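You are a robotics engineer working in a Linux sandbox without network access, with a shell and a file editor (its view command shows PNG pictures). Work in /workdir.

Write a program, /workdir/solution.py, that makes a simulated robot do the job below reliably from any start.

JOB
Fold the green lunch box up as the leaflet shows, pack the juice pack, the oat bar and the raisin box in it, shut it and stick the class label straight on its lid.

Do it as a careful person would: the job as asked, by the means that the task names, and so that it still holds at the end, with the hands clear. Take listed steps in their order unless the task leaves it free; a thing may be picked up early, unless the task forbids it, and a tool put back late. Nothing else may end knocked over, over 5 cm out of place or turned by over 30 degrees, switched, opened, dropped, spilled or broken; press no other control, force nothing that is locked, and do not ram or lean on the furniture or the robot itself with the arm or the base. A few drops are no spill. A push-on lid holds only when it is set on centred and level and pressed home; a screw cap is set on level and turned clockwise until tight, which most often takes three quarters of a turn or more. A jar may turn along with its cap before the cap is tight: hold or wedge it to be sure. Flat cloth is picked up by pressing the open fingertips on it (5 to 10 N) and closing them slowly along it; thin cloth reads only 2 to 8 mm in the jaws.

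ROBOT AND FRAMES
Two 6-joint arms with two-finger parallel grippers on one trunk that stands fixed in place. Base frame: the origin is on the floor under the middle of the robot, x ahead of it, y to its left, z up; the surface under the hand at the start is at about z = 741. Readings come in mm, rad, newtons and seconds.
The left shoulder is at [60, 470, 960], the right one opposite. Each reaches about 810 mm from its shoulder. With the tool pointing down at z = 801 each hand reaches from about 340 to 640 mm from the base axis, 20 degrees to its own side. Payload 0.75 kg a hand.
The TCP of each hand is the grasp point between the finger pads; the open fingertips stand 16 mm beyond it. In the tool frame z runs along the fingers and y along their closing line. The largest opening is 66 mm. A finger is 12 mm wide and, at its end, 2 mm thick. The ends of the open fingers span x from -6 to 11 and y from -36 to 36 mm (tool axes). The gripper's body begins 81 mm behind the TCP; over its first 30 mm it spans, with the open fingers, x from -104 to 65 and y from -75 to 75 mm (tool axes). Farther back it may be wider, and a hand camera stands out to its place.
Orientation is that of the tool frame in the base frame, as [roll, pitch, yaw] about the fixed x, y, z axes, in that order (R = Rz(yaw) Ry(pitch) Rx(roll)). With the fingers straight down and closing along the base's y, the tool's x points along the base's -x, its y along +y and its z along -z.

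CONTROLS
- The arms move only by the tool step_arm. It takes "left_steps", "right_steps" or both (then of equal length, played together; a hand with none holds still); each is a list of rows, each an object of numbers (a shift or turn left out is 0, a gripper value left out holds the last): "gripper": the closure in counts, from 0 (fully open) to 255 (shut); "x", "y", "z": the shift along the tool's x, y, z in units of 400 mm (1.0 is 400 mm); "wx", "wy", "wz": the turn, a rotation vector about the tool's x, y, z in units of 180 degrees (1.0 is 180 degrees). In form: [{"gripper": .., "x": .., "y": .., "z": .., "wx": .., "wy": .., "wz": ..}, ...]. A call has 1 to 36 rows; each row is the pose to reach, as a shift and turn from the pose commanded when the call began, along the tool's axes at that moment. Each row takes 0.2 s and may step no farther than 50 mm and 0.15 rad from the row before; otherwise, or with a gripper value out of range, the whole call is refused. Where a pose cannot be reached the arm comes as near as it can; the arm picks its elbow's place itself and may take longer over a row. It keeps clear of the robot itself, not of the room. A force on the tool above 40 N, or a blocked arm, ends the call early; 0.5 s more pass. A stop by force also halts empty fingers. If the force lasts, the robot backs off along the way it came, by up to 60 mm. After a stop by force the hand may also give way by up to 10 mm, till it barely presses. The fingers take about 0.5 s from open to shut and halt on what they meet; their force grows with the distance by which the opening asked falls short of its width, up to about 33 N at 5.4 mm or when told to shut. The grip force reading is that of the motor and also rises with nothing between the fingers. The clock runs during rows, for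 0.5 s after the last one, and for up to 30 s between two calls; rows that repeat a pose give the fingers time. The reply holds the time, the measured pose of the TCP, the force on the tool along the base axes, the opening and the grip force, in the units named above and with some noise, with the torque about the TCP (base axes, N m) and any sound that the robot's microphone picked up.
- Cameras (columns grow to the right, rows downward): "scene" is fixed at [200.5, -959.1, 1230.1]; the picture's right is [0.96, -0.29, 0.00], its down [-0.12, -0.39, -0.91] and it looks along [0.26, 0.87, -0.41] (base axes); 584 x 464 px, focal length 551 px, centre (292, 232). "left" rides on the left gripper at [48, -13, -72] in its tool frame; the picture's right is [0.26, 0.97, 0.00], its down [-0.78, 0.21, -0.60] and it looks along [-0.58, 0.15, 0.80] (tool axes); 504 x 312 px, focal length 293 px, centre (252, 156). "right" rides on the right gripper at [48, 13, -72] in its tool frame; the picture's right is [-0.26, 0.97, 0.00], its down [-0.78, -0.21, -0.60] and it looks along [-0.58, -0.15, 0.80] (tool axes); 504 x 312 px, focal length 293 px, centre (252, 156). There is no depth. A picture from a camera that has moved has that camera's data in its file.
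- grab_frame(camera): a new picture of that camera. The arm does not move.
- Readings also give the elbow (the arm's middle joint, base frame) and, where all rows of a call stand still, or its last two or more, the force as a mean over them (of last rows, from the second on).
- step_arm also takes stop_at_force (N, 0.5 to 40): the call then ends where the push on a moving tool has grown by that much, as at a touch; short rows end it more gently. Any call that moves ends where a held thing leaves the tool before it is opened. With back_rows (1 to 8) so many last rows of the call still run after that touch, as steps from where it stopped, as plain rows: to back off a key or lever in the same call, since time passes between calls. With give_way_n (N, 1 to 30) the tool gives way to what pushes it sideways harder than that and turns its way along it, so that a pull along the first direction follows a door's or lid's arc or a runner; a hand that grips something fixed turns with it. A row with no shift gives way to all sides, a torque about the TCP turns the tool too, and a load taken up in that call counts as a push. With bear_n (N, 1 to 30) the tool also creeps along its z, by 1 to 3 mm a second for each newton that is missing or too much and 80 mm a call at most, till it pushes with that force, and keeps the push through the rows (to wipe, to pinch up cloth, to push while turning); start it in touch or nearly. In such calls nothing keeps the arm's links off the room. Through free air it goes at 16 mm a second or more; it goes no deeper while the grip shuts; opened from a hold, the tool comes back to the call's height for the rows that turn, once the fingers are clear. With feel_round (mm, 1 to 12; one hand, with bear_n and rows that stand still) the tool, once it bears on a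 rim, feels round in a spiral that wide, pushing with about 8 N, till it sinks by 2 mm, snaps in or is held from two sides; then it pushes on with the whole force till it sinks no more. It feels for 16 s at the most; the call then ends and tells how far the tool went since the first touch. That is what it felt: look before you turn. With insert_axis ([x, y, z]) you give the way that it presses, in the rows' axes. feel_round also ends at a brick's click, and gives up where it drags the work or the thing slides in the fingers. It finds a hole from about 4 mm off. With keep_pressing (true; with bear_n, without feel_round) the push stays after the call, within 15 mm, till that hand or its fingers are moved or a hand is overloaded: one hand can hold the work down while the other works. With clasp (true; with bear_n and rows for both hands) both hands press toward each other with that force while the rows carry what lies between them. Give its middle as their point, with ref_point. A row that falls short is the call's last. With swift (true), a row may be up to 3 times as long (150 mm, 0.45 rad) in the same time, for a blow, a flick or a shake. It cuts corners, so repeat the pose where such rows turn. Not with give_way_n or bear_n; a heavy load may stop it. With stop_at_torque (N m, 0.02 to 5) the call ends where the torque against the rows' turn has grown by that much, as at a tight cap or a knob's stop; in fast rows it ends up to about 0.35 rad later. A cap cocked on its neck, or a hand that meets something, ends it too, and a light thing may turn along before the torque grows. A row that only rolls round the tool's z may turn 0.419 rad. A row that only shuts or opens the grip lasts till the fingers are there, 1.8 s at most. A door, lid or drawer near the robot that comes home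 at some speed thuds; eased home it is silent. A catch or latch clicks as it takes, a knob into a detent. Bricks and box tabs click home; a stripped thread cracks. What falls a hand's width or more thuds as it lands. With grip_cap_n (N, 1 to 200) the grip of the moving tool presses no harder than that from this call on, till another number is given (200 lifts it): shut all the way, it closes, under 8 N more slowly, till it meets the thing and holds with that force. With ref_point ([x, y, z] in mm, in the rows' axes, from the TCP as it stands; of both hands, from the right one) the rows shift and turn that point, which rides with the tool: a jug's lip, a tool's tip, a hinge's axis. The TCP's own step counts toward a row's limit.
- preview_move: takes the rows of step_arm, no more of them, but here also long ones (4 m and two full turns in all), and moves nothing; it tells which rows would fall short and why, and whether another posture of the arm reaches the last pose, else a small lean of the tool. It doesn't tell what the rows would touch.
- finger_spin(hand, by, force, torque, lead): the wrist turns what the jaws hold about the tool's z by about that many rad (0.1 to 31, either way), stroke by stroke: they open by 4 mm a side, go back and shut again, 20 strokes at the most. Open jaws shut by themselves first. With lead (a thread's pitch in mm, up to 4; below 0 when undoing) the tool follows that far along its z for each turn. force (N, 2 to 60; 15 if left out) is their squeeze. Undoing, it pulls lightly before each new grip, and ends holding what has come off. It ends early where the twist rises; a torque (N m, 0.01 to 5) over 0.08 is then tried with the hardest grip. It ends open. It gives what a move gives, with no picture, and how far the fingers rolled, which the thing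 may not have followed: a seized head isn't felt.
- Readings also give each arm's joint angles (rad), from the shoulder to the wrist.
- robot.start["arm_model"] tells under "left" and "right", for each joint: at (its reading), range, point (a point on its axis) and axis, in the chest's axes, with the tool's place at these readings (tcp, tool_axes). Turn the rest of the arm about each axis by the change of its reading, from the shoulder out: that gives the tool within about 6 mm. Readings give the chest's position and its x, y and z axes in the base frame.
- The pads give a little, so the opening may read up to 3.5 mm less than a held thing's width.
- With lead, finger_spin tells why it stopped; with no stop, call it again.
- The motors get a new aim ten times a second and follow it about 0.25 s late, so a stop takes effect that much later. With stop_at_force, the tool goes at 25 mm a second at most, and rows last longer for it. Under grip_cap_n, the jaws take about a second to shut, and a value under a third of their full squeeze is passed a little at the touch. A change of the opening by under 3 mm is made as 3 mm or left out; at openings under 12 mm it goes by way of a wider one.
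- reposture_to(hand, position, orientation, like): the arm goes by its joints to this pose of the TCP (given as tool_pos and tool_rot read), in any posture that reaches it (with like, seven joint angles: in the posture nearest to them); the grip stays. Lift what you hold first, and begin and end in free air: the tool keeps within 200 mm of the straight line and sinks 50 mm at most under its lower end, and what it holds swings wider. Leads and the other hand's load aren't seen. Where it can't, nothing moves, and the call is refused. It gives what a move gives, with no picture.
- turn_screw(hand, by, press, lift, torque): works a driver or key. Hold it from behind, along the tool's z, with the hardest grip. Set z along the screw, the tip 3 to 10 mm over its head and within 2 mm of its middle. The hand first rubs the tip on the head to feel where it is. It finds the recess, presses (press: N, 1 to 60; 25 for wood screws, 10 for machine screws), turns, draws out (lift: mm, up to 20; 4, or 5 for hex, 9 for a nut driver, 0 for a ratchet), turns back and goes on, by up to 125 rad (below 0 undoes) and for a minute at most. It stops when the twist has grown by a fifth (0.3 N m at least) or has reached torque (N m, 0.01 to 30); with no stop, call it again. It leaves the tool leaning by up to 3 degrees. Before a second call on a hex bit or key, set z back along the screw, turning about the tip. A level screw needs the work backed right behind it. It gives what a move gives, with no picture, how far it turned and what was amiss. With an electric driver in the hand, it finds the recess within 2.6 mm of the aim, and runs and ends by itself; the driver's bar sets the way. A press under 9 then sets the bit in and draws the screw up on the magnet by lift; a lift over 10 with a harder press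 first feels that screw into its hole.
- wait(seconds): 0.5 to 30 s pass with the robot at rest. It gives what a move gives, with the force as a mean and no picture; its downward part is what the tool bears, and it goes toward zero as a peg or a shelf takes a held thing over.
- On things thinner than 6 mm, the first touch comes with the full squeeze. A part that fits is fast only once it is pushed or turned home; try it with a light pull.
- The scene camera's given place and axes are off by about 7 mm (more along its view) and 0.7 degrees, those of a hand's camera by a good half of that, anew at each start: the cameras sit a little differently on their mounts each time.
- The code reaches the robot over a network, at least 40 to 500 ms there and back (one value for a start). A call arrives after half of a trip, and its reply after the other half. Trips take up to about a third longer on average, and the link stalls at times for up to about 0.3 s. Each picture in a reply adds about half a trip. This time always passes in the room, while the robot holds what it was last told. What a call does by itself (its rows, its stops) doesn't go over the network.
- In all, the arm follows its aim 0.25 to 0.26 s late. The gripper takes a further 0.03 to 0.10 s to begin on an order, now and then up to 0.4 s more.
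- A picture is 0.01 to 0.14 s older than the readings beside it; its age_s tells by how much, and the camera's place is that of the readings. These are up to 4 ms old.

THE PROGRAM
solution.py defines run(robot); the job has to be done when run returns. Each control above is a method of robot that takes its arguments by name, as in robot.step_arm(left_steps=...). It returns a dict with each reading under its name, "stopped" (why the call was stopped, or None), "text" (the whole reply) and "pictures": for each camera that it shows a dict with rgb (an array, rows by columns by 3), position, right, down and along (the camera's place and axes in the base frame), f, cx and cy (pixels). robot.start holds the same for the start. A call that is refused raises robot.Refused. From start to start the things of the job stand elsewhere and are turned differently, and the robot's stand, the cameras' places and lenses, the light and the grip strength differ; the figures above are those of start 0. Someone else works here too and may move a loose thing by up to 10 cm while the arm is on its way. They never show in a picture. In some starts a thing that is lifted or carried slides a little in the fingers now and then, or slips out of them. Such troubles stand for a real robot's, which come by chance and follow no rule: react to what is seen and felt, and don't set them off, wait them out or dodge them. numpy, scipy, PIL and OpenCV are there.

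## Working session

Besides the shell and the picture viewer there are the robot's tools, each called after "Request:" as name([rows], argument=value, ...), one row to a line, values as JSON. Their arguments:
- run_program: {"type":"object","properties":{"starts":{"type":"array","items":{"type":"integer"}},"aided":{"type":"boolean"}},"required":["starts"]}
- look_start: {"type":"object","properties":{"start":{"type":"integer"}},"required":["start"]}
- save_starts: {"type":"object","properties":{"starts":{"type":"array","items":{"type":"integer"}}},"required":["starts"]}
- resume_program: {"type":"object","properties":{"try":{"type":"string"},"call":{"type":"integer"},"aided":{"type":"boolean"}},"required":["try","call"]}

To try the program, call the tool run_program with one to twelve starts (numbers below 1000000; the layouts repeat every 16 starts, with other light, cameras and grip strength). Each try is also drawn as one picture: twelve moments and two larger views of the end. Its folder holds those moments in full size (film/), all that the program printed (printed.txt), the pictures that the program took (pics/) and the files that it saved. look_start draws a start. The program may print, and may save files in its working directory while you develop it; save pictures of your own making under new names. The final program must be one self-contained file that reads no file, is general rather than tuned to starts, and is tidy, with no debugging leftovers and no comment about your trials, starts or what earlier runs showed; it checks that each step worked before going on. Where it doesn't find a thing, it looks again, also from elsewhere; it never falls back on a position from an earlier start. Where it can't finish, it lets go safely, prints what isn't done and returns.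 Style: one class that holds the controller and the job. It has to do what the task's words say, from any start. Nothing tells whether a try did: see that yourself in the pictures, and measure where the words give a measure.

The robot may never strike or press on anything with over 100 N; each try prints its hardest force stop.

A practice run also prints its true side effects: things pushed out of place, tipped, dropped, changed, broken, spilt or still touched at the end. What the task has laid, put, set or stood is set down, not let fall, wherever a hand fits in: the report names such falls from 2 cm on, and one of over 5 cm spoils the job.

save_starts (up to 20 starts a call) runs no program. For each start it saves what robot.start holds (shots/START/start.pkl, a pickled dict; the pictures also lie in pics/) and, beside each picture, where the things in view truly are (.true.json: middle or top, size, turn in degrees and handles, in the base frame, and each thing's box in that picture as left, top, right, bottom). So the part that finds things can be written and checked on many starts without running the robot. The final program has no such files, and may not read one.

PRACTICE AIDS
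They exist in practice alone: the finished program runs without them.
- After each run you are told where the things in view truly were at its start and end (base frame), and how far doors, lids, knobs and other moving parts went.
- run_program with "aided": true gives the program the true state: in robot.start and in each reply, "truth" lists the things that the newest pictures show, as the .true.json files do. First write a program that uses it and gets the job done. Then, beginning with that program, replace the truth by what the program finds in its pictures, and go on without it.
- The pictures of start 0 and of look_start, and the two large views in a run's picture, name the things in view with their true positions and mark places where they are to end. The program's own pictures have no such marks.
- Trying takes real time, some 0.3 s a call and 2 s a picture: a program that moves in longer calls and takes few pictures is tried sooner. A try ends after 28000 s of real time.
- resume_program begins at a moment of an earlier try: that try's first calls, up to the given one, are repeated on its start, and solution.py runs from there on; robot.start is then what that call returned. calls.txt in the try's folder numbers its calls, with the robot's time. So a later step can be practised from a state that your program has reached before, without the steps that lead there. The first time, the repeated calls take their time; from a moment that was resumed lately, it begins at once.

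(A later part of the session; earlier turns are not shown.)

```bash
cd /workdir/dev; tail -5 /tmp/mo_3.txt | cut -c1-400; cat mock.py | cut -c1-420
```

```text
START 3 cpu 0 pics 1
test:2417 run:2253 survey:1155 snap:652 call:2283 KeyError('text')
== MARK end 3 t 0.0 cpu 1

# mock.py start... : runs solution.py's test on a kinematic stand-in (no physics, predictions are believed)
import sys,os,pickle,glob,json,time
D='/tmp/mock'+sys.argv[1]; os.makedirs(D,exist_ok=True); os.chdir(D)
def one(i):
    G={}; exec(compile(open(os.environ.get('SOL','/workdir/solution.py')).read(),'/workdir/solution.py','exec'),G); globals().update({k:v for k,v in G.items() if k not in('print','__builtins__')})
    J=G['LunchBoxJob']; T={}
    for f in glob.glob(f'/workdir/shots/{i}/pics/*.true.json'):
        for t in json.load(open(f))['things']: T[t['name']]=t
    TAB=[(-7,135),(31,279),(54,147),(14,157),(-1,120),(55,105),(12,164),(12,133),(52,226),(14,145),(54,136),(4,115),(15,194),(0,219),(-13,119),(12,211)]
    b0=[t for f in glob.glob(f'/workdir/shots/{i%16}/pics/*.true.json') for t in json.load(open(f))['things'] if t['name']=='green lunch box'][0]; b1=T['green lunch box']
    BENCH=shift(vec(*b1['centre'])-1.5*Z)@turn(Z,TAB[i%16][0]+b1['yaw']-b0['yaw'])@shift(-TAB[i%16][1]*X); G['BENCH']=BENCH
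    class R:
        class Refused(Exception): pass
        def __init__(s):
            s.start=pickle.load(open(f'/workdir/shots/{i}/start.pkl','rb')); s.start['truth']=list(T.values()); s.L=dict(s.start,text='t:',truth=[]); j=J(s); s.cmd=j.command; s.q=j.aim; s.pics=0
        def put(s,h):
            P=s.cmd[h]; s.L=dict(s.L,**{h+'_tool_pos':list(P[:3,3]),h+'_tool_rot':list(Rotation.from_matrix(P[:3,:3]).as_euler('xyz')),h+'_joint angles':np.insert(s.q[h]*JOINT_SIGN[h],2,0)}); return s.L
        def goto(s,h,P,near):
            s.cmd[h]=P; q=min((J.inverse(h,[P],b)[0] for b in(1,-1)),key=lambda q:norm(q-near)); s.q[h]=q-J.lag(q,0)
        def reposture_to(s,hand,position,orientation,like):
            P=shift(position);P[:3,:3]=Rotation.from_euler('xyz',orientation).as_matrix(); s.goto(hand,P,np.delete(like,2)*JOINT_SIGN[hand]); return s.put(hand)
        def step_arm(s,**k):
            for h in HANDS:
                B=s.cmd[h]
                for r in k.get(h+'_steps',[]):
                    P=B@shift(400*vec(r['x'],r['y'],r['z']))@turn(180*vec(r['wx'],r['wy'],r['wz']))
                    if max(norm(P[:3,3]-s.cmd[h][:3,3])/50,norm(turn_between(P,s.cmd[h]))/8.59)>1+2*k.get('swift',0): raise s.Refused('row too long')
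                    s.goto(h,P,s.q[h]); s.L['t']=round(s.L['t']+.2,1); s.L['text']='heard: click' if s.doing.startswith('lock') else 't:'; s.L[h+'_gripper_width']=max(8 if s.doing.startswith('lock') else next((v[0] for n,v in FOOD.items() if n in s.doing),s.min_w),66*(1-r['gripper']/255))
                s.put(h)
                p=apply(inv(BENCH),apply(J.links(h,s.q[h])[-1],TIP))
                if s.doing.startswith('feel') and p[2]<0 and p[0]>0 and p[1]>-640: s.L[h+'_joint angles']=np.insert(J.inverse(h,[shift(-p[2]*Z)@J.links(h,s.q[h])[-1]],1)[0]*JOINT_SIGN[h],2,0)
            return s.L
        min_w=2.2; doing=''
        def wait(s,**k): return s.L
        def grab_frame(s,camera): s.pics+=1; return dict(pictures=s.start['pictures'])
    def observe(s,views,*a,**k):
        s.quality=(1,1)
        if s.table is None: b=T['green lunch box']; s.state[:3]=vec(*b['centre'])-1.5*Z; s.state[YAW]=b['yaw']; s.got=1
        return True
    TH=pickle.load(open(f'/workdir/shots/{i}/things.pkl','rb'))
    def P(t): return shift(vec(*t['centre']))@turn(Z,t['yaw'])
    TH.update({n:(corners(*np.outer(FOOD[n],(-.5,.5))),P(T[n])) for n in FOOD},feeder=(np.vstack([FEEDER,LABEL]),P(T['class label'])))
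    seek=J.seek
    def seek2(s,n): s.had=dict(getattr(s,'had',{}),**s.things); seek(s,n)
    J.seek=seek2
    def give(s,n):
        if s.table is None: s.things[n]=SimpleNamespace(body=solid(TH[n][0],14),pose=TH[n][1])
        elif n not in s.things: s.things[n]=getattr(s,'had',{}).get(n) or SimpleNamespace(body=solid(TH[n][0],14),pose=TH[n][1])
        s.had=dict(getattr(s,'had',{}),**s.things); return True
    J.find_leaflet=lambda s,v:give(s,'leaflet'); J.find=lambda s,v,n,*a:give(s,n); J.glimpse=lambda s,v,n,*a:(1,s.footing() if n=='label' else s.had[n].pose if n in s.had else TH[n][1]); J.find_box=lambda s,v:s.observe(v)
    J.observe=observe; prep=J.prepare; cache={}
    J.prepare=lambda s,c,p: cache.get(c) or cache.setdefault(c,prep(s,c,p))
    r=R(); G['MOCK']=r
    if G['CKPT']:
        d=pickle.loads(zlib.decompress(base64.b85decode(G['CKPT']))); r.cmd=d['command']; r.q=d['aim']
        for h in HANDS: r.put(h)
        r.start=dict(r.L)
    t=time.time(); G['run'](r); o=open('out.txt').read().split('\n')
    print('START',i,'cpu',round(time.time()-t),'pics',r.pics); print('\n'.join(l for l in o if os.environ.get('V') or not l.startswith(('obs','  mv','  !'))))
for i in sys.argv[1:]: one(int(i))
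```

```bash
cd /workdir/dev; sed -i "s/return dict(pictures=s.start\['pictures'\])/return dict(text='taken',pictures=s.start['pictures'])/" mock.py; timeout 500 ./mall.sh 3 2>&1 | tail -5 | cut -c1-300; tail -4 /tmp/mo_3.txt | cut -c1-200; python3 build.py < std.py
```

```text
3:48/9/3 
The label lies on the lid, 0 degrees from straight.
DO 870 t959 press label down r 0 0 @354 -88 11 r482/-41
== MARK end 889 t 973.2 cpu 104
```

Request:
run_program(starts=[46,51,52,53,54,55,56,57], aided=true)

```text
start 46: the program ran to its end; ended at 1697 s after 869 calls; force stops 0; side effects: none; picture: runs/140_start46/film.png
truly, at the start (base frame, mm): green lunch box middle [398.0, -5.0, 735.0], turned -124.0 degrees; juice pack middle [394.0, -435.0, 748.0], turned -129.0 degrees; green lunch box inside top [401.0, -7.0, 736.0], turned -124.0 degrees; oat bar middle [329.0, -311.0, 742.0], turned -66.0 degrees; raisin box middle [515.0, -309.0, 742.0], turned -7.0 degrees; class label middle [666.0, 338.0, 809.0], turned -118.0 degrees; green lunch box front wall middle [330.0, 41.0, 735.0], turned to 0.0 degrees (shut 90.0, open 0.0); green lunch box left front ear middle [397.0, 139.0, 735.0], turned to -0.0 degrees (shut 90.0, open 0.0); green lunch box right front ear middle [264.0, -58.0, 735.0], turned to -0.0 degrees (shut 90.0, open 0.0); green lunch box left outer wall middle [469.0, 101.0, 735.0], turned to -0.0 degrees (shut 90.0, open 0.0); green lunch box right outer wall middle [327.0, -111.0, 735.0], turned to -0.0 degrees (shut 90.0, open 0.0); green lunch box back wall middle [467.0, -52.0, 735.0], turned to -0.0 degrees (shut 90.0, open 0.0); green lunch box right inner wall middle [291.0, -164.0, 735.0], turned to 0.0 degrees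 (shut 90.0, open 0.0); green lunch box right back ear middle [399.0, -149.0, 735.0], turned to 0.0 degrees (shut 90.0, open 0.0); green lunch box left wall top middle [488.0, 127.0, 735.0], turned to 0.0 degrees (shut 90.0, open 0.0); green lunch box right wall top middle [309.0, -138.0, 735.0], turned to 0.0 degrees (shut 90.0, open 0.0)
truly, at the end (base frame, mm): class label middle [475.0, 49.0, 792.0], turned 176.0 degrees
truly, parts that move: green lunch box front wall turns from 90 (shut) to 0 (open) degrees: 0 at the start, 0 to 149.6 on the way, 89.3 at the end; green lunch box left front ear turns from 90 (shut) to 0 (open) degrees: -0 at the start, -33.8 to 141.3 on the way, 89.5 at the end; green lunch box right front ear turns from 90 (shut) to 0 (open) degrees: -0 at the start, -32.7 to 141.5 on the way, 89.5 at the end; green lunch box left outer wall turns from 90 (shut) to 0 (open) degrees: -0 at the start, -3.9 to 91.7 on the way, 89.5 at the end; green lunch box right outer wall turns from 90 (shut) to 0 (open) degrees: -0 at the start, -0 to 91.1 on the way, 89.5 at the end; green lunch box back wall turns from 90 (shut) to 0 (open) degrees: -0 at the start, -0.2 to 140.1 on the way, 91.1 at the end; green lunch box right inner wall turns from 90 (shut) to 0 (open) degrees: 0 at the start, 0 to 103 on the way, 94.2 at the end; green lunch box right back ear turns from 90 (shut) to 0 (open) degrees: 0 at the start, -5.2 to 131 on the way, 89.5 at the end

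start 51: the program ran to its end; ended at 1670 s after 873 calls; force stops 0; side effects: none; picture: runs/140_start51/film.png
truly, at the start (base frame, mm): green lunch box middle [354.0, -8.0, 736.0], turned -39.0 degrees; juice pack middle [376.0, -325.0, 749.0], turned 147.0 degrees; green lunch box inside top [357.0, -5.0, 737.0], turned -39.0 degrees; oat bar middle [660.0, -250.0, 743.0], turned 114.0 degrees; raisin box middle [551.0, -313.0, 743.0], turned 36.0 degrees; class label middle [263.0, 394.0, 810.0], turned -63.0 degrees; green lunch box left back ear middle [313.0, 130.0, 736.0], turned to 0.0 degrees (shut 90.0, open 0.0); green lunch box back wall middle [406.0, 57.0, 736.0], turned to -0.0 degrees (shut 90.0, open 0.0); green lunch box left outer wall middle [255.0, 72.0, 736.0], turned to -0.0 degrees (shut 90.0, open 0.0); green lunch box left lid wing middle [373.0, 188.0, 736.0], turned to 0.0 degrees (shut 90.0, open 0.0); green lunch box left wall top middle [230.0, 92.0, 736.0], turned to 0.0 degrees (shut 90.0, open 0.0); green lunch box lid middle [457.0, 120.0, 736.0], turned to -0.0 degrees (shut 90.0, open 0.0); green lunch box left inner wall middle [205.0, 112.0, 736.0], turned to 0.0 degrees (shut 90.0, open 0.0); green lunch box left front ear middle [211.0, 3.0, 736.0], turned to -0.0 degrees (shut 90.0, open 0.0); green lunch box front wall middle [303.0, -73.0, 736.0], turned to 0.0 degrees (shut 90.0, open 0.0); green lunch box right front ear middle [396.0, -146.0, 736.0], turned to -0.0 degrees (shut 90.0, open 0.0)
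truly, at the end (base frame, mm): class label middle [472.0, 312.0, 793.0], turned -122.0 degrees; label feeder middle [301.0, 414.0, 772.0], turned -63.0 degrees; green lunch box lid middle [481.0, 320.0, 792.0], turned to 91.5 degrees (shut 90.0, open 0.0); green lunch box left wall top middle [528.0, 403.0, 794.0], turned to 83.6 degrees (shut 90.0, open 0.0); green lunch box left front ear middle [502.0, 418.0, 764.0], turned to 89.5 degrees (shut 90.0, open 0.0); green lunch box right wall top middle [432.0, 238.0, 794.0], turned to 83.1 degrees (shut 90.0, open 0.0); green lunch box left lid wing middle [525.0, 395.0, 770.0], turned to 89.0 degrees (shut 90.0, open 0.0); green lunch box left inner wall middle [526.0, 399.0, 766.0], turned to 95.6 degrees (shut 90.0, open 0.0); green lunch box left outer wall middle [530.0, 405.0, 765.0], turned to 89.6 degrees (shut 90.0, open 0.0); green lunch box right lid wing middle [437.0, 245.0, 770.0], turned to 89.0 degrees (shut 90.0, open 0.0); green lunch box right inner wall middle [434.0, 241.0, 766.0], turned to 96.1 degrees (shut 90.0, open 0.0); green lunch box right outer wall middle [431.0, 235.0, 765.0], turned to 89.6 degrees (shut 90.0, open 0.0); green lunch box back wall middle [526.0, 293.0, 765.0], turned to 91.0 degrees (shut 90.0, open 0.0)
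truly, parts that move: green lunch box left back ear turns from 90 (shut) to 0 (open) degrees: 0 at the start, -6.7 to 130.1 on the way, 89.5 at the end; green lunch box back wall turns from 90 (shut) to 0 (open) degrees: -0 at the start, -0 to 139.3 on the way, 91 at the end; green lunch box left outer wall turns from 90 (shut) to 0 (open) degrees: -0 at the start, -0 to 91.4 on the way, 89.6 at the end; green lunch box left lid wing turns from 90 (shut) to 0 (open) degrees: 0 at the start, 0 to 140.7 on the way, 89 at the end; green lunch box left wall top turns from 90 (shut) to 0 (open) degrees: 0 at the start, 0 to 95 on the way, 83.6 at the end; green lunch box lid turns from 90 (shut) to 0 (open) degrees: -0 at the start, -4.5 to 91.5 on the way, 91.5 at the end; green lunch box left inner wall turns from 90 (shut) to 0 (open) degrees: 0 at the start, -0.1 to 103.4 on the way, 95.6 at the end; green lunch box left front ear turns from 90 (shut) to 0 (open) degrees: -0 at the start, -11.9 to 140.1 on the way, 89.5 at the end

start 52: the program ran to its end; ended at 1381 s after 690 calls; force stops 0; side effects: none; picture: runs/140_start52/film.png
truly, at the start (base frame, mm): green lunch box middle [355.0, -97.0, 744.0], turned -100.0 degrees; juice pack middle [627.0, -315.0, 757.0], turned 110.0 degrees; green lunch box inside top [359.0, -98.0, 745.0], turned -100.0 degrees; oat bar middle [361.0, -508.0, 751.0], turned -81.0 degrees; raisin box middle [355.0, -367.0, 751.0], turned -63.0 degrees; class label middle [623.0, 246.0, 817.0], turned -86.0 degrees; green lunch box left outer wall middle [377.0, 29.0, 744.0], turned to -0.0 degrees (shut 90.0, open 0.0); green lunch box left front ear middle [295.0, 33.0, 744.0], turned to -0.0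 degrees (shut 90.0, open 0.0); green lunch box left wall top middle [382.0, 60.0, 744.0], turned to 0.0 degrees (shut 90.0, open 0.0); green lunch box left inner wall middle [387.0, 92.0, 744.0], turned to 0.0 degrees (shut 90.0, open 0.0); green lunch box left back ear middle [456.0, 6.0, 744.0], turned to 0.0 degrees (shut 90.0, open 0.0); green lunch box front wall middle [274.0, -83.0, 744.0], turned to -0.0 degrees (shut 90.0, open 0.0); green lunch box back wall middle [437.0, -111.0, 744.0], turned to -0.0 degrees (shut 90.0, open 0.0); green lunch box left lid wing middle [536.0, -18.0, 744.0], turned to 0.0 degrees (shut 90.0, open 0.0); green lunch box right inner wall middle [323.0, -286.0, 744.0], turned to 0.0 degrees (shut 90.0, open 0.0); green lunch box right wall top middle [329.0, -255.0, 744.0], turned to 0.0 degrees (shut 90.0, open 0.0)
truly, at the end (base frame, mm): green lunch box middle [418.0, -304.0, 744.0], turned 70.0 degrees; class label middle [623.0, 246.0, 817.0], turned -86.0 degrees; green lunch box left lid wing middle [353.0, -376.0, 855.0], turned to 82.9 degrees (shut 90.0, open 0.0); green lunch box tuck flap middle [362.0, -283.0, 932.0], turned to -1.3 degrees (shut 90.0, open 0.0); green lunch box left wall top middle [384.0, -393.0, 802.0], turned to 83.9 degrees (shut 90.0, open 0.0); green lunch box lid middle [365.0, -285.0, 854.0], turned to -1.3 degrees (shut 90.0, open 0.0); green lunch box left back ear middle [356.0, -383.0, 772.0], turned to 89.5 degrees (shut 90.0, open 0.0); green lunch box left outer wall middle [383.0, -397.0, 773.0], turned to 89.5 degrees (shut 90.0, open 0.0); green lunch box left inner wall middle [386.0, -390.0, 774.0], turned to 95.3 degrees (shut 90.0, open 0.0); green lunch box left front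 ear middle [413.0, -404.0, 771.0], turned to 89.5 degrees (shut 90.0, open 0.0); green lunch box back wall middle [367.0, -285.0, 773.0], turned to 89.4 degrees (shut 90.0, open 0.0); green lunch box right lid wing middle [416.0, -203.0, 855.0], turned to 69.6 degrees (shut 90.0, open 0.0); green lunch box front wall middle [468.0, -323.0, 772.0], turned to 90.0 degrees (shut 90.0, open 0.0); green lunch box right wall top middle [451.0, -215.0, 802.0], turned to 84.3 degrees (shut 90.0, open 0.0); green lunch box right outer wall middle [452.0, -212.0, 773.0], turned to 89.5 degrees (shut 90.0, open 0.0)
truly, parts that move: green lunch box left outer wall turns from 90 (shut) to 0 (open) degrees: -0 at the start, -3.8 to 91.9 on the way, 89.5 at the end; green lunch box left front ear turns from 90 (shut) to 0 (open) degrees: -0 at the start, -18 to 143.2 on the way, 89.5 at the end; green lunch box left wall top turns from 90 (shut) to 0 (open) degrees: 0 at the start, 0 to 97.4 on the way, 83.9 at the end; green lunch box left inner wall turns from 90 (shut) to 0 (open) degrees: 0 at the start, -0.2 to 99.7 on the way, 95.3 at the end; green lunch box left back ear turns from 90 (shut) to 0 (open) degrees: 0 at the start, -1.3 to 129.6 on the way, 89.5 at the end; green lunch box front wall turns from 90 (shut) to 0 (open) degrees: -0 at the start, -1.9 to 143.5 on the way, 90 at the end; green lunch box back wall turns from 90 (shut) to 0 (open) degrees: -0 at the start, -0.1 to 140 on the way, 89.4 at the end; green lunch box left lid wing turns from 90 (shut) to 0 (open) degrees: 0 at the start, -1.1 to 139.7 on the way, 82.9 at the end

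start 53: the program ran to its end; ended at 1328 s after 699 calls; force stops 0; side effects: none; picture: runs/140_start53/film.png
truly, at the start (base frame, mm): green lunch box middle [324.0, 430.0, 743.0], turned -39.0 degrees; juice pack middle [641.0, 294.0, 756.0], turned 80.0 degrees; green lunch box inside top [326.0, 434.0, 744.0], turned -39.0 degrees; oat bar middle [676.0, 435.0, 750.0], turned -83.0 degrees; raisin box middle [539.0, 672.0, 750.0], turned -116.0 degrees; class label middle [126.0, 790.0, 817.0], turned -24.0 degrees; green lunch box front wall middle [271.0, 367.0, 743.0], turned to 0.0 degrees (shut 90.0, open 0.0); green lunch box right front ear middle [363.0, 292.0, 743.0], turned to -0.0 degrees (shut 90.0, open 0.0); green lunch box right outer wall middle [422.0, 349.0, 743.0], turned to -0.0 degrees (shut 90.0, open 0.0); green lunch box right wall top middle [447.0, 329.0, 743.0], turned to 0.0 degrees (shut 90.0, open 0.0); green lunch box right inner wall middle [472.0, 309.0, 743.0], turned to 0.0 degrees (shut 90.0, open 0.0); green lunch box right back ear middle [467.0, 418.0, 743.0], turned to 0.0 degrees (shut 90.0, open 0.0); green lunch box back wall middle [376.0, 495.0, 743.0], turned to -0.0 degrees (shut 90.0, open 0.0); green lunch box left front ear middle [180.0, 443.0, 743.0], turned to -0.0 degrees (shut 90.0, open 0.0); green lunch box left outer wall middle [225.0, 511.0, 743.0], turned to -0.0 degrees (shut 90.0, open 0.0); green lunch box left wall top middle [200.0, 532.0, 743.0], turned to 0.0 degrees (shut 90.0, open 0.0)
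truly, at the end (base frame, mm): class label middle [287.0, 520.0, 800.0], turned 100.0 degrees; green lunch box lid middle [288.0, 510.0, 799.0], turned to 91.4 degrees (shut 90.0, open 0.0); green lunch box left wall top middle [305.0, 416.0, 802.0], turned to 77.9 degrees (shut 90.0, open 0.0); green lunch box left lid wing middle [303.0, 424.0, 777.0], turned to 89.0 degrees (shut 90.0, open 0.0); green lunch box left inner wall middle [305.0, 420.0, 774.0], turned to 101.2 degrees (shut 90.0, open 0.0); green lunch box right wall top middle [272.0, 604.0, 801.0], turned to 81.0 degrees (shut 90.0, open 0.0); green lunch box left outer wall middle [306.0, 413.0, 772.0], turned to 89.6 degrees (shut 90.0, open 0.0); green lunch box front wall middle [342.0, 519.0, 772.0], turned to 89.2 degrees (shut 90.0, open 0.0); green lunch box tuck flap middle [339.0, 519.0, 771.0], turned to 88.2 degrees (shut 90.0, open 0.0); green lunch box right lid wing middle [273.0, 596.0, 777.0], turned to 89.0 degrees (shut 90.0, open 0.0); green lunch box right inner wall middle [273.0, 600.0, 773.0], turned to 98.2 degrees (shut 90.0, open 0.0); green lunch box right outer wall middle [272.0, 607.0, 772.0], turned to 89.6 degrees (shut 90.0, open 0.0)
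truly, parts that move: green lunch box front wall turns from 90 (shut) to 0 (open) degrees: 0 at the start, -1.8 to 144.2 on the way, 89.2 at the end; green lunch box right front ear turns from 90 (shut) to 0 (open) degrees: -0 at the start, -19.5 to 141.2 on the way, 89.5 at the end; green lunch box right outer wall turns from 90 (shut) to 0 (open) degrees: -0 at the start, -0.2 to 90.4 on the way, 89.6 at the end; green lunch box right wall top turns from 90 (shut) to 0 (open) degrees: 0 at the start, 0 to 95.8 on the way, 81 at the end; green lunch box right inner wall turns from 90 (shut) to 0 (open) degrees: 0 at the start, 0 to 100.9 on the way, 98.2 at the end; green lunch box right back ear turns from 90 (shut) to 0 (open) degrees: 0 at the start, -1.4 to 128.9 on the way, 89.5 at the end; green lunch box back wall turns from 90 (shut) to 0 (open) degrees: -0 at the start, -0.5 to 138 on the way, 91.2 at the end; green lunch box left front ear turns from 90 (shut) to 0 (open) degrees: -0 at the start, -17.5 to 139.7 on the way, 89.5 at the end

start 54: the program ran to its end; ended at 1769 s after 931 calls; force stops 0; side effects: none; picture: runs/140_start54/film.png
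truly, at the start (base frame, mm): green lunch box middle [297.0, 25.0, 734.0], turned -102.0 degrees; juice pack middle [361.0, -265.0, 747.0], turned -130.0 degrees; green lunch box inside top [301.0, 24.0, 735.0], turned -102.0 degrees; oat bar middle [516.0, -273.0, 741.0], turned -173.0 degrees; raisin box middle [562.0, -159.0, 741.0], turned -17.0 degrees; class label middle [399.0, 368.0, 808.0], turned -76.0 degrees; green lunch box right lid wing middle [436.0, -116.0, 734.0], turned to 0.0 degrees (shut 90.0, open 0.0); green lunch box right back ear middle [352.0, -108.0, 734.0], turned to 0.0 degrees (shut 90.0, open 0.0); green lunch box right inner wall middle [257.0, -163.0, 734.0], turned to 0.0 degrees (shut 90.0, open 0.0); green lunch box left outer wall middle [323.0, 149.0, 734.0], turned to -0.0 degrees (shut 90.0, open 0.0); green lunch box left front ear middle [242.0, 158.0, 734.0], turned to -0.0 degrees (shut 90.0, open 0.0); green lunch box right wall top middle [263.0, -132.0, 734.0], turned to 0.0 degrees (shut 90.0, open 0.0); green lunch box front wall middle [216.0, 42.0, 734.0], turned to 0.0 degrees (shut 90.0, open 0.0); green lunch box left wall top middle [330.0, 181.0, 734.0], turned to 0.0 degrees (shut 90.0, open 0.0); green lunch box right outer wall middle [270.0, -100.0, 734.0], turned to -0.0 degrees (shut 90.0, open 0.0); green lunch box left back ear middle [401.0, 124.0, 734.0], turned to 0.0 degrees (shut 90.0, open 0.0)
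truly, at the end (base frame, mm): class label middle [416.0, 73.0, 791.0], turned -165.0 degrees; label feeder middle [440.0, 379.0, 770.0], turned -76.0 degrees
truly, parts that move: green lunch box right lid wing turns from 90 (shut) to 0 (open) degrees: 0 at the start, 0 to 142.6 on the way, 89 at the end; green lunch box right back ear turns from 90 (shut) to 0 (open) degrees: 0 at the start, -6.7 to 128.7 on the way, 89.5 at the end; green lunch box right inner wall turns from 90 (shut) to 0 (open) degrees: 0 at the start, 0 to 121.8 on the way, 101.3 at the end; green lunch box left outer wall turns from 90 (shut) to 0 (open) degrees: -0 at the start, -7.5 to 90.6 on the way, 89.6 at the end; green lunch box left front ear turns from 90 (shut) to 0 (open) degrees: -0 at the start, -17.5 to 143.9 on the way, 89.5 at the end; green lunch box right wall top turns from 90 (shut) to 0 (open) degrees: 0 at the start, 0 to 79.4 on the way, 77.8 at the end; green lunch box front wall turns from 90 (shut) to 0 (open) degrees: 0 at the start, -2.4 to 143.2 on the way, 89.3 at the end; green lunch box left wall top turns from 90 (shut) to 0 (open) degrees: 0 at the start, 0 to 96.1 on the way, 82.5 at the end

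start 55: the program ran to its end; ended at 1623 s after 815 calls; force stops 1, the hardest at 49 N; side effects: none; picture: runs/140_start55/film.png
truly, at the start (base frame, mm): green lunch box middle [195.0, 672.0, 749.0], turned -159.0 degrees; juice pack middle [689.0, 466.0, 763.0], turned -37.0 degrees; green lunch box inside top [197.0, 668.0, 751.0], turned -159.0 degrees; oat bar middle [443.0, 503.0, 756.0], turned -111.0 degrees; raisin box middle [674.0, 631.0, 757.0], turned -21.0 degrees; class label middle [-5.0, 779.0, 823.0], turned -11.0 degrees; green lunch box tuck flap middle [283.0, 446.0, 749.0], turned to -0.0 degrees (shut 90.0, open 0.0); green lunch box left lid wing middle [356.0, 557.0, 749.0], turned to 0.0 degrees (shut 90.0, open 0.0); green lunch box lid middle [255.0, 518.0, 749.0], turned to -0.0 degrees (shut 90.0, open 0.0); green lunch box left back ear middle [335.0, 639.0, 749.0], turned to 0.0 degrees (shut 90.0, open 0.0); green lunch box back wall middle [225.0, 594.0, 749.0], turned to -0.0 degrees (shut 90.0, open 0.0); green lunch box right lid wing middle [154.0, 478.0, 749.0], turned to 0.0 degrees (shut 90.0, open 0.0); green lunch box left outer wall middle [314.0, 718.0, 749.0], turned to -0.0 degrees (shut 90.0, open 0.0); green lunch box left wall top middle [344.0, 730.0, 749.0], turned to 0.0 degrees (shut 90.0, open 0.0); green lunch box left inner wall middle [373.0, 741.0, 749.0], turned to 0.0 degrees (shut 90.0, open 0.0)
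truly, at the end (base frame, mm): class label middle [394.0, 660.0, 807.0], turned -127.0 degrees; green lunch box left wall top middle [333.0, 572.0, 808.0], turned to 82.1 degrees (shut 90.0, open 0.0); green lunch box left lid wing middle [337.0, 579.0, 784.0], turned to 89.0 degrees (shut 90.0, open 0.0); green lunch box left outer wall middle [331.0, 570.0, 779.0], turned to 89.6 degrees (shut 90.0, open 0.0); green lunch box left inner wall middle [335.0, 575.0, 780.0], turned to 97.1 degrees (shut 90.0, open 0.0); green lunch box lid middle [391.0, 648.0, 805.0], turned to 91.4 degrees (shut 90.0, open 0.0); green lunch box front wall middle [434.0, 615.0, 778.0], turned to 89.3 degrees (shut 90.0, open 0.0); green lunch box tuck flap middle [432.0, 616.0, 777.0], turned to 88.1 degrees (shut 90.0, open 0.0); green lunch box right wall top middle [449.0, 723.0, 808.0], turned to 84.1 degrees (shut 90.0, open 0.0); green lunch box right lid wing middle [444.0, 717.0, 784.0], turned to 89.0 degrees (shut 90.0, open 0.0); green lunch box right inner wall middle [447.0, 720.0, 780.0], turned to 95.1 degrees (shut 90.0, open 0.0); green lunch box right outer wall middle [451.0, 726.0, 779.0], turned to 89.5 degrees (shut 90.0, open 0.0)
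truly, parts that move: green lunch box tuck flap turns from 90 (shut) to 0 (open) degrees: -0 at the start, -5.7 to 123.7 on the way, 88.1 at the end; green lunch box left lid wing turns from 90 (shut) to 0 (open) degrees: 0 at the start, -0.2 to 142.4 on the way, 89 at the end; green lunch box lid turns from 90 (shut) to 0 (open) degrees: -0 at the start, -2.6 to 91.5 on the way, 91.4 at the end; green lunch box left back ear turns from 90 (shut) to 0 (open) degrees: 0 at the start, -2.3 to 128 on the way, 89.5 at the end; green lunch box back wall turns from 90 (shut) to 0 (open) degrees: -0 at the start, -0.3 to 140.6 on the way, 91.1 at the end; green lunch box right lid wing turns from 90 (shut) to 0 (open) degrees: 0 at the start, -1.2 to 140.2 on the way, 89 at the end; green lunch box left outer wall turns from 90 (shut) to 0 (open) degrees: -0 at the start, -0 to 90.9 on the way, 89.6 at the end; green lunch box left wall top turns from 90 (shut) to 0 (open) degrees: 0 at the start, 0 to 84.2 on the way, 82.1 at the end

start 56: the program ran to its end; ended at 1457 s after 770 calls; force stops 0; side effects: none; picture: runs/140_start56/film.png
truly, at the start (base frame, mm): green lunch box middle [309.0, 389.0, 747.0], turned -36.0 degrees; juice pack middle [539.0, 123.0, 760.0], turned -56.0 degrees; green lunch box inside top [312.0, 392.0, 748.0], turned -36.0 degrees; oat bar middle [674.0, 371.0, 754.0], turned -138.0 degrees; raisin box middle [554.0, 323.0, 754.0], turned 130.0 degrees; class label middle [126.0, 695.0, 821.0], turned -65.0 degrees; green lunch box back wall middle [358.0, 456.0, 747.0], turned to -0.0 degrees (shut 90.0, open 0.0); green lunch box lid middle [407.0, 522.0, 747.0], turned to -0.0 degrees (shut 90.0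, open 0.0); green lunch box left back ear middle [262.0, 525.0, 747.0], turned to 0.0 degrees (shut 90.0, open 0.0); green lunch box left lid wing middle [320.0, 586.0, 747.0], turned to 0.0 degrees (shut 90.0, open 0.0); green lunch box right front ear middle [357.0, 253.0, 747.0], turned to -0.0 degrees (shut 90.0, open 0.0); green lunch box left outer wall middle [206.0, 464.0, 747.0], turned to -0.0 degrees (shut 90.0, open 0.0); green lunch box right back ear middle [453.0, 385.0, 747.0], turned to 0.0 degrees (shut 90.0, open 0.0); green lunch box tuck flap middle [452.0, 584.0, 747.0], turned to -0.0 degrees (shut 90.0, open 0.0); green lunch box right lid wing middle [494.0, 458.0, 747.0], turned to 0.0 degrees (shut 90.0, open 0.0); green lunch box left wall top middle [180.0, 484.0, 747.0], turned to 0.0 degrees (shut 90.0, open 0.0)
truly, at the end (base frame, mm): class label middle [364.0, 397.0, 804.0], turned -176.0 degrees; green lunch box left wall top middle [256.0, 394.0, 806.0], turned to 78.0 degrees (shut 90.0, open 0.0); green lunch box lid middle [351.0, 400.0, 803.0], turned to 91.5 degrees (shut 90.0, open 0.0); green lunch box left lid wing middle [264.0, 396.0, 781.0], turned to 89.0 degrees (shut 90.0, open 0.0); green lunch box left inner wall middle [260.0, 395.0, 778.0], turned to 101.1 degrees (shut 90.0, open 0.0); green lunch box left outer wall middle [253.0, 394.0, 776.0], turned to 89.6 degrees (shut 90.0, open 0.0); green lunch box right wall top middle [446.0, 404.0, 805.0], turned to 81.0 degrees (shut 90.0, open 0.0); green lunch box tuck flap middle [354.0, 348.0, 775.0], turned to 88.1 degrees (shut 90.0, open 0.0); green lunch box front wall middle [354.0, 345.0, 776.0], turned to 89.3 degrees (shut 90.0, open 0.0); green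 lunch box right lid wing middle [438.0, 404.0, 781.0], turned to 89.0 degrees (shut 90.0, open 0.0); green lunch box right inner wall middle [442.0, 404.0, 777.0], turned to 98.2 degrees (shut 90.0, open 0.0); green lunch box right outer wall middle [450.0, 404.0, 776.0], turned to 89.6 degrees (shut 90.0, open 0.0); label feeder middle [165.0, 713.0, 783.0], turned -65.0 degrees; leaflet middle [600.0, 666.0, 878.0], turned -29.0 degrees
truly, parts that move: green lunch box back wall turns from 90 (shut) to 0 (open) degrees: -0 at the start, -0 to 139.3 on the way, 90.9 at the end; green lunch box lid turns from 90 (shut) to 0 (open) degrees: -0 at the start, -1.5 to 91.5 on the way, 91.5 at the end; green lunch box left back ear turns from 90 (shut) to 0 (open) degrees: 0 at the start, -1.2 to 128.5 on the way, 89.5 at the end; green lunch box left lid wing turns from 90 (shut) to 0 (open) degrees: 0 at the start, 0 to 137.1 on the way, 89 at the end; green lunch box right front ear turns from 90 (shut) to 0 (open) degrees: -0 at the start, -22.1 to 142.5 on the way, 89.5 at the end; green lunch box left outer wall turns from 90 (shut) to 0 (open) degrees: -0 at the start, -0 to 90.9 on the way, 89.6 at the end; green lunch box right back ear turns from 90 (shut) to 0 (open) degrees: 0 at the start, -5 to 126.6 on the way, 89.5 at the end; green lunch box tuck flap turns from 90 (shut) to 0 (open) degrees: -0 at the start, -5.4 to 120.3 on the way, 88.1 at the end

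start 57: the program ran to its end; ended at 1837 s after 875 calls; force stops 0; side effects: none; picture: runs/140_start57/film.png
truly, at the start (base frame, mm): green lunch box middle [340.0, 28.0, 742.0], turned -110.0 degrees; juice pack middle [376.0, -384.0, 755.0], turned 44.0 degrees; green lunch box inside top [344.0, 27.0, 743.0], turned -110.0 degrees; oat bar middle [415.0, -233.0, 749.0], turned 161.0 degrees; raisin box middle [605.0, -336.0, 749.0], turned -137.0 degrees; class label middle [421.0, 343.0, 816.0], turned -42.0 degrees; green lunch box left outer wall middle [383.0, 148.0, 742.0], turned to -0.0 degrees (shut 90.0, open 0.0); green lunch box left front ear middle [303.0, 167.0, 742.0], turned to -0.0 degrees (shut 90.0, open 0.0); green lunch box front wall middle [262.0, 56.0, 742.0], turned to 0.0 degrees (shut 90.0, open 0.0); green lunch box left wall top middle [394.0, 178.0, 742.0], turned to 0.0 degrees (shut 90.0, open 0.0); green lunch box left back ear middle [457.0, 112.0, 742.0], turned to 0.0 degrees (shut 90.0, open 0.0); green lunch box left inner wall middle [405.0, 208.0, 742.0], turned to 0.0 degrees (shut 90.0, open 0.0); green lunch box back wall middle [418.0, 0.0, 742.0], turned to -0.0 degrees (shut 90.0, open 0.0); green lunch box right front ear middle [223.0, -56.0, 742.0], turned to -0.0 degrees (shut 90.0, open 0.0); green lunch box right outer wall middle [296.0, -92.0, 742.0], turned to -0.0 degrees (shut 90.0, open 0.0); green lunch box left lid wing middle [532.0, 74.0, 742.0], turned to 0.0 degrees (shut 90.0, open 0.0)
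truly, at the end (base frame, mm): class label middle [390.0, 39.0, 799.0], turned -156.0 degrees; label feeder middle [450.0, 375.0, 778.0], turned -42.0 degrees
truly, parts that move: green lunch box left outer wall turns from 90 (shut) to 0 (open) degrees: -0 at the start, -0.3 to 91.5 on the way, 89.5 at the end; green lunch box left front ear turns from 90 (shut) to 0 (open) degrees: -0 at the start, -33 to 140.5 on the way, 89.5 at the end; green lunch box front wall turns from 90 (shut) to 0 (open) degrees: 0 at the start, 0 to 149.4 on the way, 89.3 at the end; green lunch box left wall top turns from 90 (shut) to 0 (open) degrees: 0 at the start, 0 to 97.9 on the way, 85.3 at the end; green lunch box left back ear turns from 90 (shut) to 0 (open) degrees: 0 at the start, -1.3 to 131.8 on the way, 89.5 at the end; green lunch box left inner wall turns from 90 (shut) to 0 (open) degrees: 0 at the start, 0 to 110.7 on the way, 94 at the end; green lunch box back wall turns from 90 (shut) to 0 (open) degrees: -0 at the start, -0 to 139 on the way, 91 at the end; green lunch box right front ear turns from 90 (shut) to 0 (open) degrees: -0 at the start, -31.7 to 123.9 on the way, 89.5 at the end
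```

```bash
cd /workdir/dev; ./sum.sh | sed -E 's/^(# [^ ]+).*(.{60})$/\1 ..\2/'; grep -v "^  >" ../runs/140_start52/out.txt | tail -32 | cut -c1-170
```

```text
# 140_start46: ..ob pack-ob lw rw slide lw rw f shut drag take-l stick press 
Setback in folding the box: the fingers missed the juice pack
find10 94 juice pack 70 0.62 FAIL
The label lies on the lid, 1 degrees from straight.
# 140_start51: ..ck-ob lw rw slide lw rw f shut drag drag take-l stick press 
The label lies on the lid, 1 degrees from straight.
# 140_start52: ..e-jp pack-jp take-rb pack-rb take-ob pack-ob lw rw slide lw 
  ! 100 left hand out of reach, approached as far as the arm can: row 8 (row 8: the arm would meet the robot's
Setback in shutting the lid: there is no room to fold the right wing
Setback in shutting the lid: there is no room to fold the right wing
Setback in shutting the lid: there is no room to fold the right wing
Setback in shutting the lid: there is no room to fold the right wing
Not done: shutting the lid
# 140_start53: ..take-ob pack-ob lw rw slide lw rw f shut take-l stick press 
The label lies on the lid, 0 degrees from straight.
# 140_start54: ..ob pack-ob lw rw slide lw rw f shut drag take-l stick press 
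Setback in folding the box: the fingers missed the juice pack
The label lies on the lid, 0 degrees from straight.
# 140_start55: ..ob pack-ob lw rw slide lw rw f shut drag take-l stick press 
  ! 230 stopped in row 8 (left hand): the force on the tool passed its limit at 49 N (the readings are from af
Setback in packing the juice pack: the fingers missed the juice pack
The label lies on the lid, 0 degrees from straight.
# 140_start56: ..rb take-ob pack-ob lw rw slide rw f shut take-l stick press 
The label lies on the lid, 1 degrees from straight.
# 140_start57: ..ob pack-ob lw rw slide lw rw f shut drag take-l stick press 
Setback in folding the box: the fingers missed the oat bar
The label lies on the lid, 0 degrees from straight.
find16 608 oat bar 50 0.64 [ 3.2 -5.7 -6.4] -1
obs78 612 srr ok 175/187 mv 4 0  | d[ 4.1 -5.4  3.4] 0.8 t0 lt=84 li=95 lw=0 rt=84 ri=95
  items jui [51.  3. 21.] -8 t0; rai [-58.  15.  15.] -2 t0; oat [-8.  5. 15.] -0 t0;
obs79 616 sr ok 75/80 mv 1 0  | d[ 3.8 -4.9  3.4] 0.7 t0 lt=84 li=95 lw=0 rt=84
DO 613 t1193 fold left wing r 118 15 1 @478 -305 108 r449/87
obs80 626 srr ok 160/170 mv 4 -2 lw:73 | d[ 4.8 -6.5  3.3] 1.4 t0 lt=84 li=95 lw=70 rt=84 ri=95
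  = 628 t1221 w66.1 p0 box 5 -7 1 0 lw=70
obs81 631 sr ok 64/66 mv 1 0  | d[ 4.  -6.3  3.3] 1.3 t0 lt=84 li=95 lw=70 rt=84 ri=95
DO 628 t1231 fold right wing r 118 15 -1 @475 -308 107 r446/85
obs82 638 sr ok 112/115 mv 3 1 rw:79 | d[ 3.  -6.1  3.3] 1.4 t0 lid=-0 fl=-1 lt=84 lw=69 rt=84 ri=95 rw=70
  = 640 t1255 w65.9 p0 box 3 -6 1 0 rw=70
obs83 643 sr ok 95/97 mv 2 0  | d[ 4.6 -6.   3.3] 1.4 t0 fl=-1 lt=84 lw=69 rt=84 ri=95 rw=70
DO 640 t1266 slide box r [89 89] 28 0 1 @473 -310 108 r442/86
obs84 653 srr ok 189/231 mv 1 0 fr:99 | d[ 5.8 -4.5  3.4] 0.9 t0 fr=90 lt=84 lw=69 rt=84 ri=95 rw=70
obs85 656 srr ok 303/393 mv 2 0 lw:71 rw:73 | d[ 4.7 -3.3  3.6] 0.8 t0 fr=90 fl=-1 lt=84 li=95 lw=69 rt=84 ri=95 rw=70
obs86 660 sr ok 80/87 mv 1 0  | d[ 4.8 -2.3  3.7] 0.7 t0 fr=90 fl=-1 lt=84 li=95 lw=69 rw=70
DO 657 t1308 fold left wing r 142 48 1 @414 -308 68 r389/44
obs87 670 srr ok 202/246 mv 7 -0 rw:69 | d[ 6.4 -8.8  3.7] 1.8 t0 fr=90 lid=-1 fl=-1 lt=84 li=95 lw=83 rt=84 ri=95
  = 672 t1334 w65.7 p0 box 6 -9 2 0 lw=83
Setback in shutting the lid: there is no room to fold the right wing
obs88 675 sr ok 148/192 mv 2 0  | d[  7.6 -10.8   3.6] 1.7 t0 fr=90 lt=84 lw=83 rt=84 ri=95
obs89 678 srr ok 267/335 mv 2 0  | d[ 6.  -9.7  3.5] 1.5 t0 fr=90 fl=-1 lt=84 lw=83 rt=84 ri=95
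Setback in shutting the lid: there is no room to fold the right wing
obs90 682 sr ok 155/193 mv 2 -0  | d[  7.5 -10.2   3.5] 1.7 t0 fr=90 fl=-1 lt=84 lw=83 rt=84 ri=95
Setback in shutting the lid: there is no room to fold the right wing
obs91 685 sr ok 164/198 mv 2 -0  | d[ 5.4 -9.9  3.5] 2.1 t0 fr=90 fl=-1 lt=84 lw=83 rt=84 ri=95
Setback in shutting the lid: there is no room to fold the right wing
obs92 688 sr ok 164/199 mv 0 0  | d[ 5.4 -9.9  3.4] 2.0 t0 fr=90 fl=-1 lt=84 lw=83 rt=84 ri=95
Not done: shutting the lid
Not done: sticking the label on
Not done: pressing the label down
== MARK end 690 t 1380.5 cpu 206
```

```bash
cd /workdir/dev; cat core.py | cut -c1-260 | head -70
```

```text
import glob,pickle,json,sys,time
SRC=''.join(open(f).read() for f in sorted(glob.glob('/workdir/dev/src/*.py')))
open('/tmp/core_all.py','w').write(SRC)
exec(compile(SRC,'/tmp/core_all.py','exec'))
np.set_printoptions(precision=2,suppress=True,linewidth=200)
def fake(start): return LunchBoxJob(SimpleNamespace(start=start))
def overlay(j,v,state=None,k=2):
    state=j.state if state is None else state
    im=cv2.resize(np.uint8(np.clip(v.rgb,0,255))[...,::-1],None,fx=k,fy=k,interpolation=cv2.INTER_CUBIC)
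    P,u,n,w,_=j.edges(v,state,j.panels)
    if len(u):
        o,c=j.match(v,u,n,1)
        for a,oo,cc in zip(u,o,c): cv2.circle(im,tuple(map(int,np.round((a+.5)*k-.5))),1,(0,255,255) if cc>.2 and abs(oo)<2 else (0,0,255),-1)
    return im
def sheet(ims,cols,out='/tmp/m.png'):
    h=max(i.shape[0] for i in ims);w=max(i.shape[1] for i in ims)
    W=np.zeros((h*((len(ims)+cols-1)//cols),w*min(cols,len(ims)),3),np.uint8)
    for k,i in enumerate(ims): W[h*(k//cols):][:i.shape[0],w*(k%cols):][:,:i.shape[1]]=i
    cv2.imwrite(out,W)
def truth(i):
    T={}
    for f in glob.glob(f'/workdir/shots/{i}/pics/*.true.json'):
        for t in json.load(open(f))['things']: T[t['name']]=t
    return T
class Replay:
    def __init__(s,name):
        s.dir=min(glob.glob(f'/workdir/runs/{name}*'),key=len); s.log=pickle.load(open(s.dir+'/log.pkl','rb')); s.j=fake(next(iter(s.log['pics'].values()))['reply']); s.j.workers=list(HANDS)
    def view(s,n,cam):
        e=s.log['pics'][n,cam]; s.j.reply=e['reply']
        F=sorted(glob.glob(s.dir+'/pics/*.png'),key=lambda f:int(f.split('/')[-1].split('_')[0])); K=[int(l.split()[0]) for l in open(s.dir+'/calls.txt') if 'grab_frame' in l]; f=F[K.index(n)-len(K)]; assert cam in f.split('/')[-1]
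        return s.j.prepare(cam,dict(e['pic'],rgb=cv2.imread(f)[...,::-1]))
    def load(s,k):
        o=s.o=s.log['obs'][k]; j=s.j; j.state=o['state'].copy(); j.covariance=o['cov'].copy(); j.casts={c:list(x)*5 for c,x in o['casts'].items()}
        j.things={n:SimpleNamespace(body=solid(c),pose=p) for n,(c,p) in pickle.loads(o['things']).items()}
        return [s.view(*v) for v in o['views']]
    def at(s,mark):
        d=pickle.loads(s.log['ck'][mark]); s.j.__dict__.update(d); j=s.j
        for h in HANDS: j.reply=dict(j.reply,**{h+'_joint angles':np.insert(j.aim[h]*JOINT_SIGN[h],2,0)})
        return j
def why(j,st,hands=None,lim=-0.3):
    panels=j.cloud(j.box_bodies(without=st.moving))
    for v in st.variants[:40]:
        poses,op=j.course(st.plan(**v))
        for hand in hands or j.ways_for(st)[0]:
            for b in(1,-1):
                qs=j.inverse(hand,poses,b); room=j.joint_room(qs)
                if room>lim:
                    other=HANDS[hand=='left']
                    O=dict({n:j.cloud([(t.body,t.pose)]) for n,t in j.things.items() if n not in st.touching},plate=j.cloud(j.room_bodies()[:1]),ped=j.cloud([(j.pedestal,shift(SHOULDER[hand]))]),arm=j.cloud(j.arm_bodies(other,PARKED,OPEN)))
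                    g={n:min(j.gap(j.arm_bodies(hand,q,o),P) for q,o in zip(qs,op)) for n,P in O.items()}
                    m=np.minimum(qs-JOINT_LOW,JOINT_HIGH-qs).min(0)
                    print(*[x if isinstance(x,str) else np.round(x[:2,3] if np.ndim(x)==2 else x) for x in v.values()],hand,b,'room %.2f j%d'%(room,m.argmin()),{n:round(x) for n,x in g.items() if x<8},'clear %.0f'%min(j.clearance(hand,q,None,panels) for q in q
def mockat(i,mark='end'):
    j=fake(pickle.load(open(f'/workdir/shots/{i}/start.pkl','rb'))); j.__dict__.update(pickle.loads(pickle.load(open(f'/tmp/mock{i}/log.pkl','rb'))['ck'][mark]))
    for h in HANDS: j.reply=dict(j.reply,**{h+'_joint angles':np.insert(j.aim[h]*JOINT_SIGN[h],2,0)})
    return j
def plan_view(j,extra=None,k=.35):
    im=np.full((int(1200*k),int(1900*k),3),255,np.uint8); f=lambda P:np.int32(np.c_[(950-P[:,1])*k,(1100-P[:,0])*k])
    cv2.polylines(im,[cv2.convexHull(f(np.array(j.on_table)))],True,(200,150,0))
    for b,p in j.room_bodies()+[(j.pedestal,shift(s)) for s in SHOULDER.values()]: cv2.polylines(im,[cv2.convexHull(f(apply(p,b.corners)))],True,(0,0,200))
    for b,p in j.box_bodies(): cv2.polylines(im,[cv2.convexHull(f(apply(p,b.corners)))],True,(0,140,0))
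    if extra is not None:
        for u in f(extra): cv2.circle(im,tuple(map(int,u)),1,(0,0,0),-1)
    return im
def chart(j,st,hand='left'):
    R=np.arange(260,661,50); A=np.arange(-180,180,10); PP=j.panel_poses()
    for v in st.variants:
        M=np.full((len(R),len(A)),-1.)
        poses,_=j.course(st.plan(**v)); B=[b for p in poses for b in j.hand_bodies(hand,p)]
        g={n:j.gap(B,apply(PP[n],j.panels[n].body.cloud)) for n in j.panels if n not in st.moving}; g['table']=min(apply(p,b.corners)[:,2].min() for b,p in B)-j.state[TABLE]
```

View /workdir/runs/140_start52/film.png

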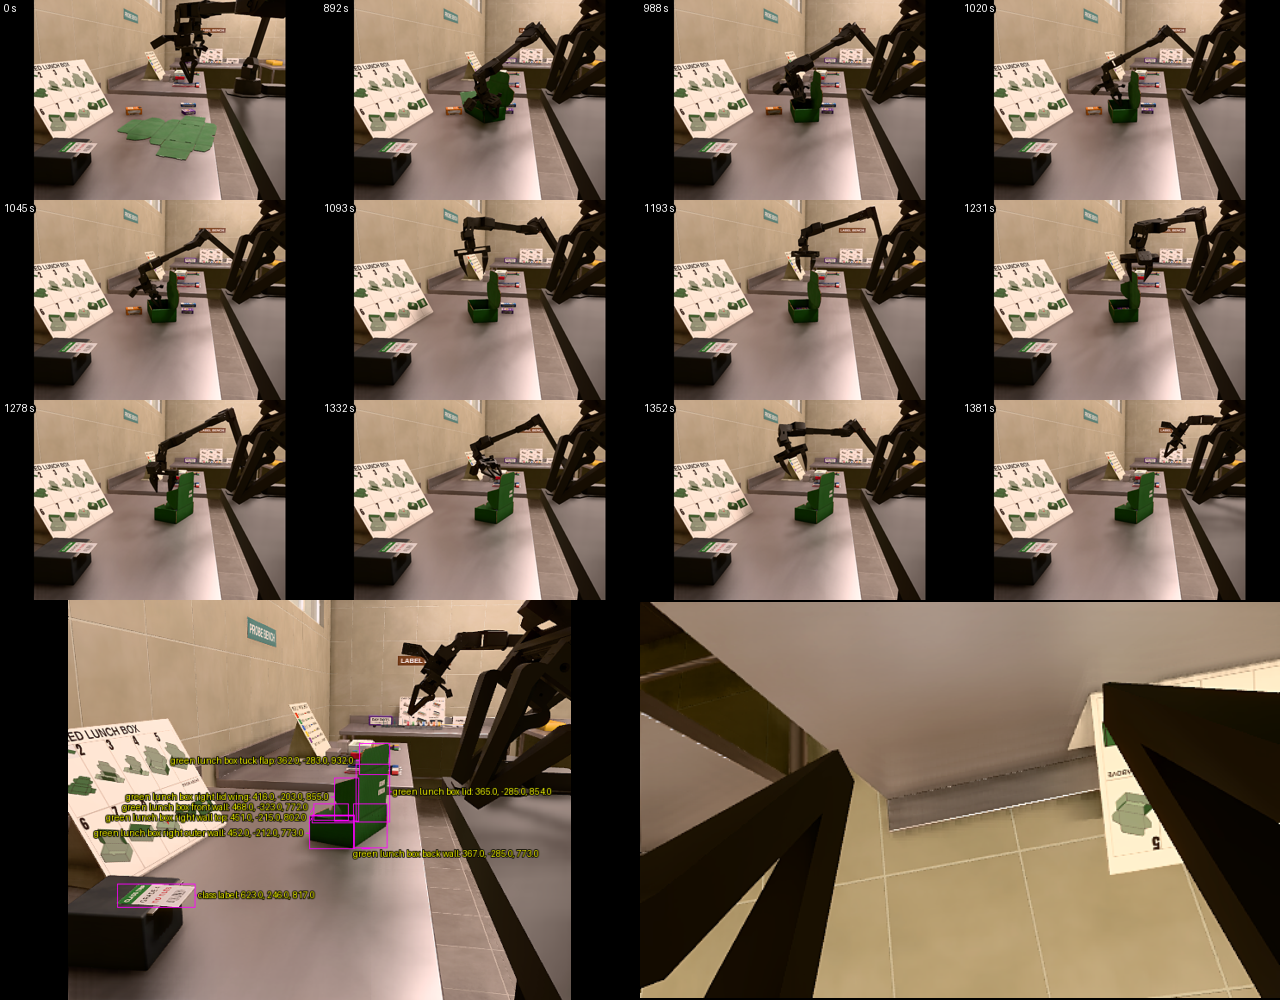

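```bash
cd /workdir/dev; cat > /tmp/a.py <<'EOF'
import sys; sys.path.insert(0,'/workdir/dev')
from core import *
r=Replay('140_start52'); j=r.at('end')
print(j.state[:5],{n:round(j.angle(n)) for n in j.panels if n!='floor'},j.workers,j.done)
st=j.lid_strokes(); print([s.name for s in st])
why(j,st[0],lim=-1); chart(j,st[0],'right')
for w in (j.sliding,j.hauling,j.dragging):
    s=w(j.state[PLACE][None]); print(s.name,len(s.variants),bool(s.variants and j.choose(s)))
    why(j,s,lim=-.2)
EOF
python3 /tmp/a.py
```

```text
[ 406.81 -305.32  739.09 1507.99   -0.4 ] {'front': 100, 'back': 90, 'lid': 0, 'flap': 1, 'left front ear': 90, 'left back ear': 90, 'left outer': 90, 'left top': 80, 'left inner': 98, 'left wing': 85, 'right front ear': 90, 'right back ear': 90, 'right outer': 90, 'right top': 81, 'right inner': 98, 'right wing': 69} ['left', 'right'] {'long walls', 'room', 'right', 'left'}
['fold the right wing']
146.0 60 1 right 1 room -0.40 j4 {} clear -19
146.0 60 1 right -1 room -0.78 j4 {} clear -19
146.0 60 -1 left 1 room -0.51 j4 {} clear 21
146.0 60 -1 right 1 room -0.40 j4 {} clear 10
146.0 60 -1 right -1 room -0.78 j4 {} clear 10
142.0 48 1 right 1 room -0.30 j4 {} clear -19
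142.0 48 1 right -1 room -0.68 j4 {} clear -19
142.0 48 -1 left 1 room -0.34 j4 {} clear 28
142.0 48 -1 right 1 room -0.30 j4 {} clear 20
142.0 48 -1 right -1 room -0.68 j4 {} clear 20
146.0 60 1  r260:12[-180..30] r310:15[-180..170] r360:16[-180..170] r410:17[-180..-20] r460:14[-170..-40] r510:12[-150..-40] r560:8[-130..-60]
146.0 60 -1  r260:16[-180..170] r310:12[-180..170] r360:11[-180..170] r410:7[-180..-20] r460:5[-170..-130] r510:3[-150..-130] r560:1[-130..-130]
142.0 48 1  r260:20[-180..170] r310:19[-180..170] r360:19[-180..170] r410:10[-180..170] r460:6[-180..170] r510:4[-170..-140] r560:1[-140..-140] r660:1[-80..-80]
142.0 48 -1  r260:23[-180..170] r310:20[-180..170] r360:16[-180..170] r410:13[-180..170] r460:6[-180..170] r510:4[-170..-140] r560:1[-140..-140]
slide the box 0 False
haul the box 0 False
drag the box 0 False
```

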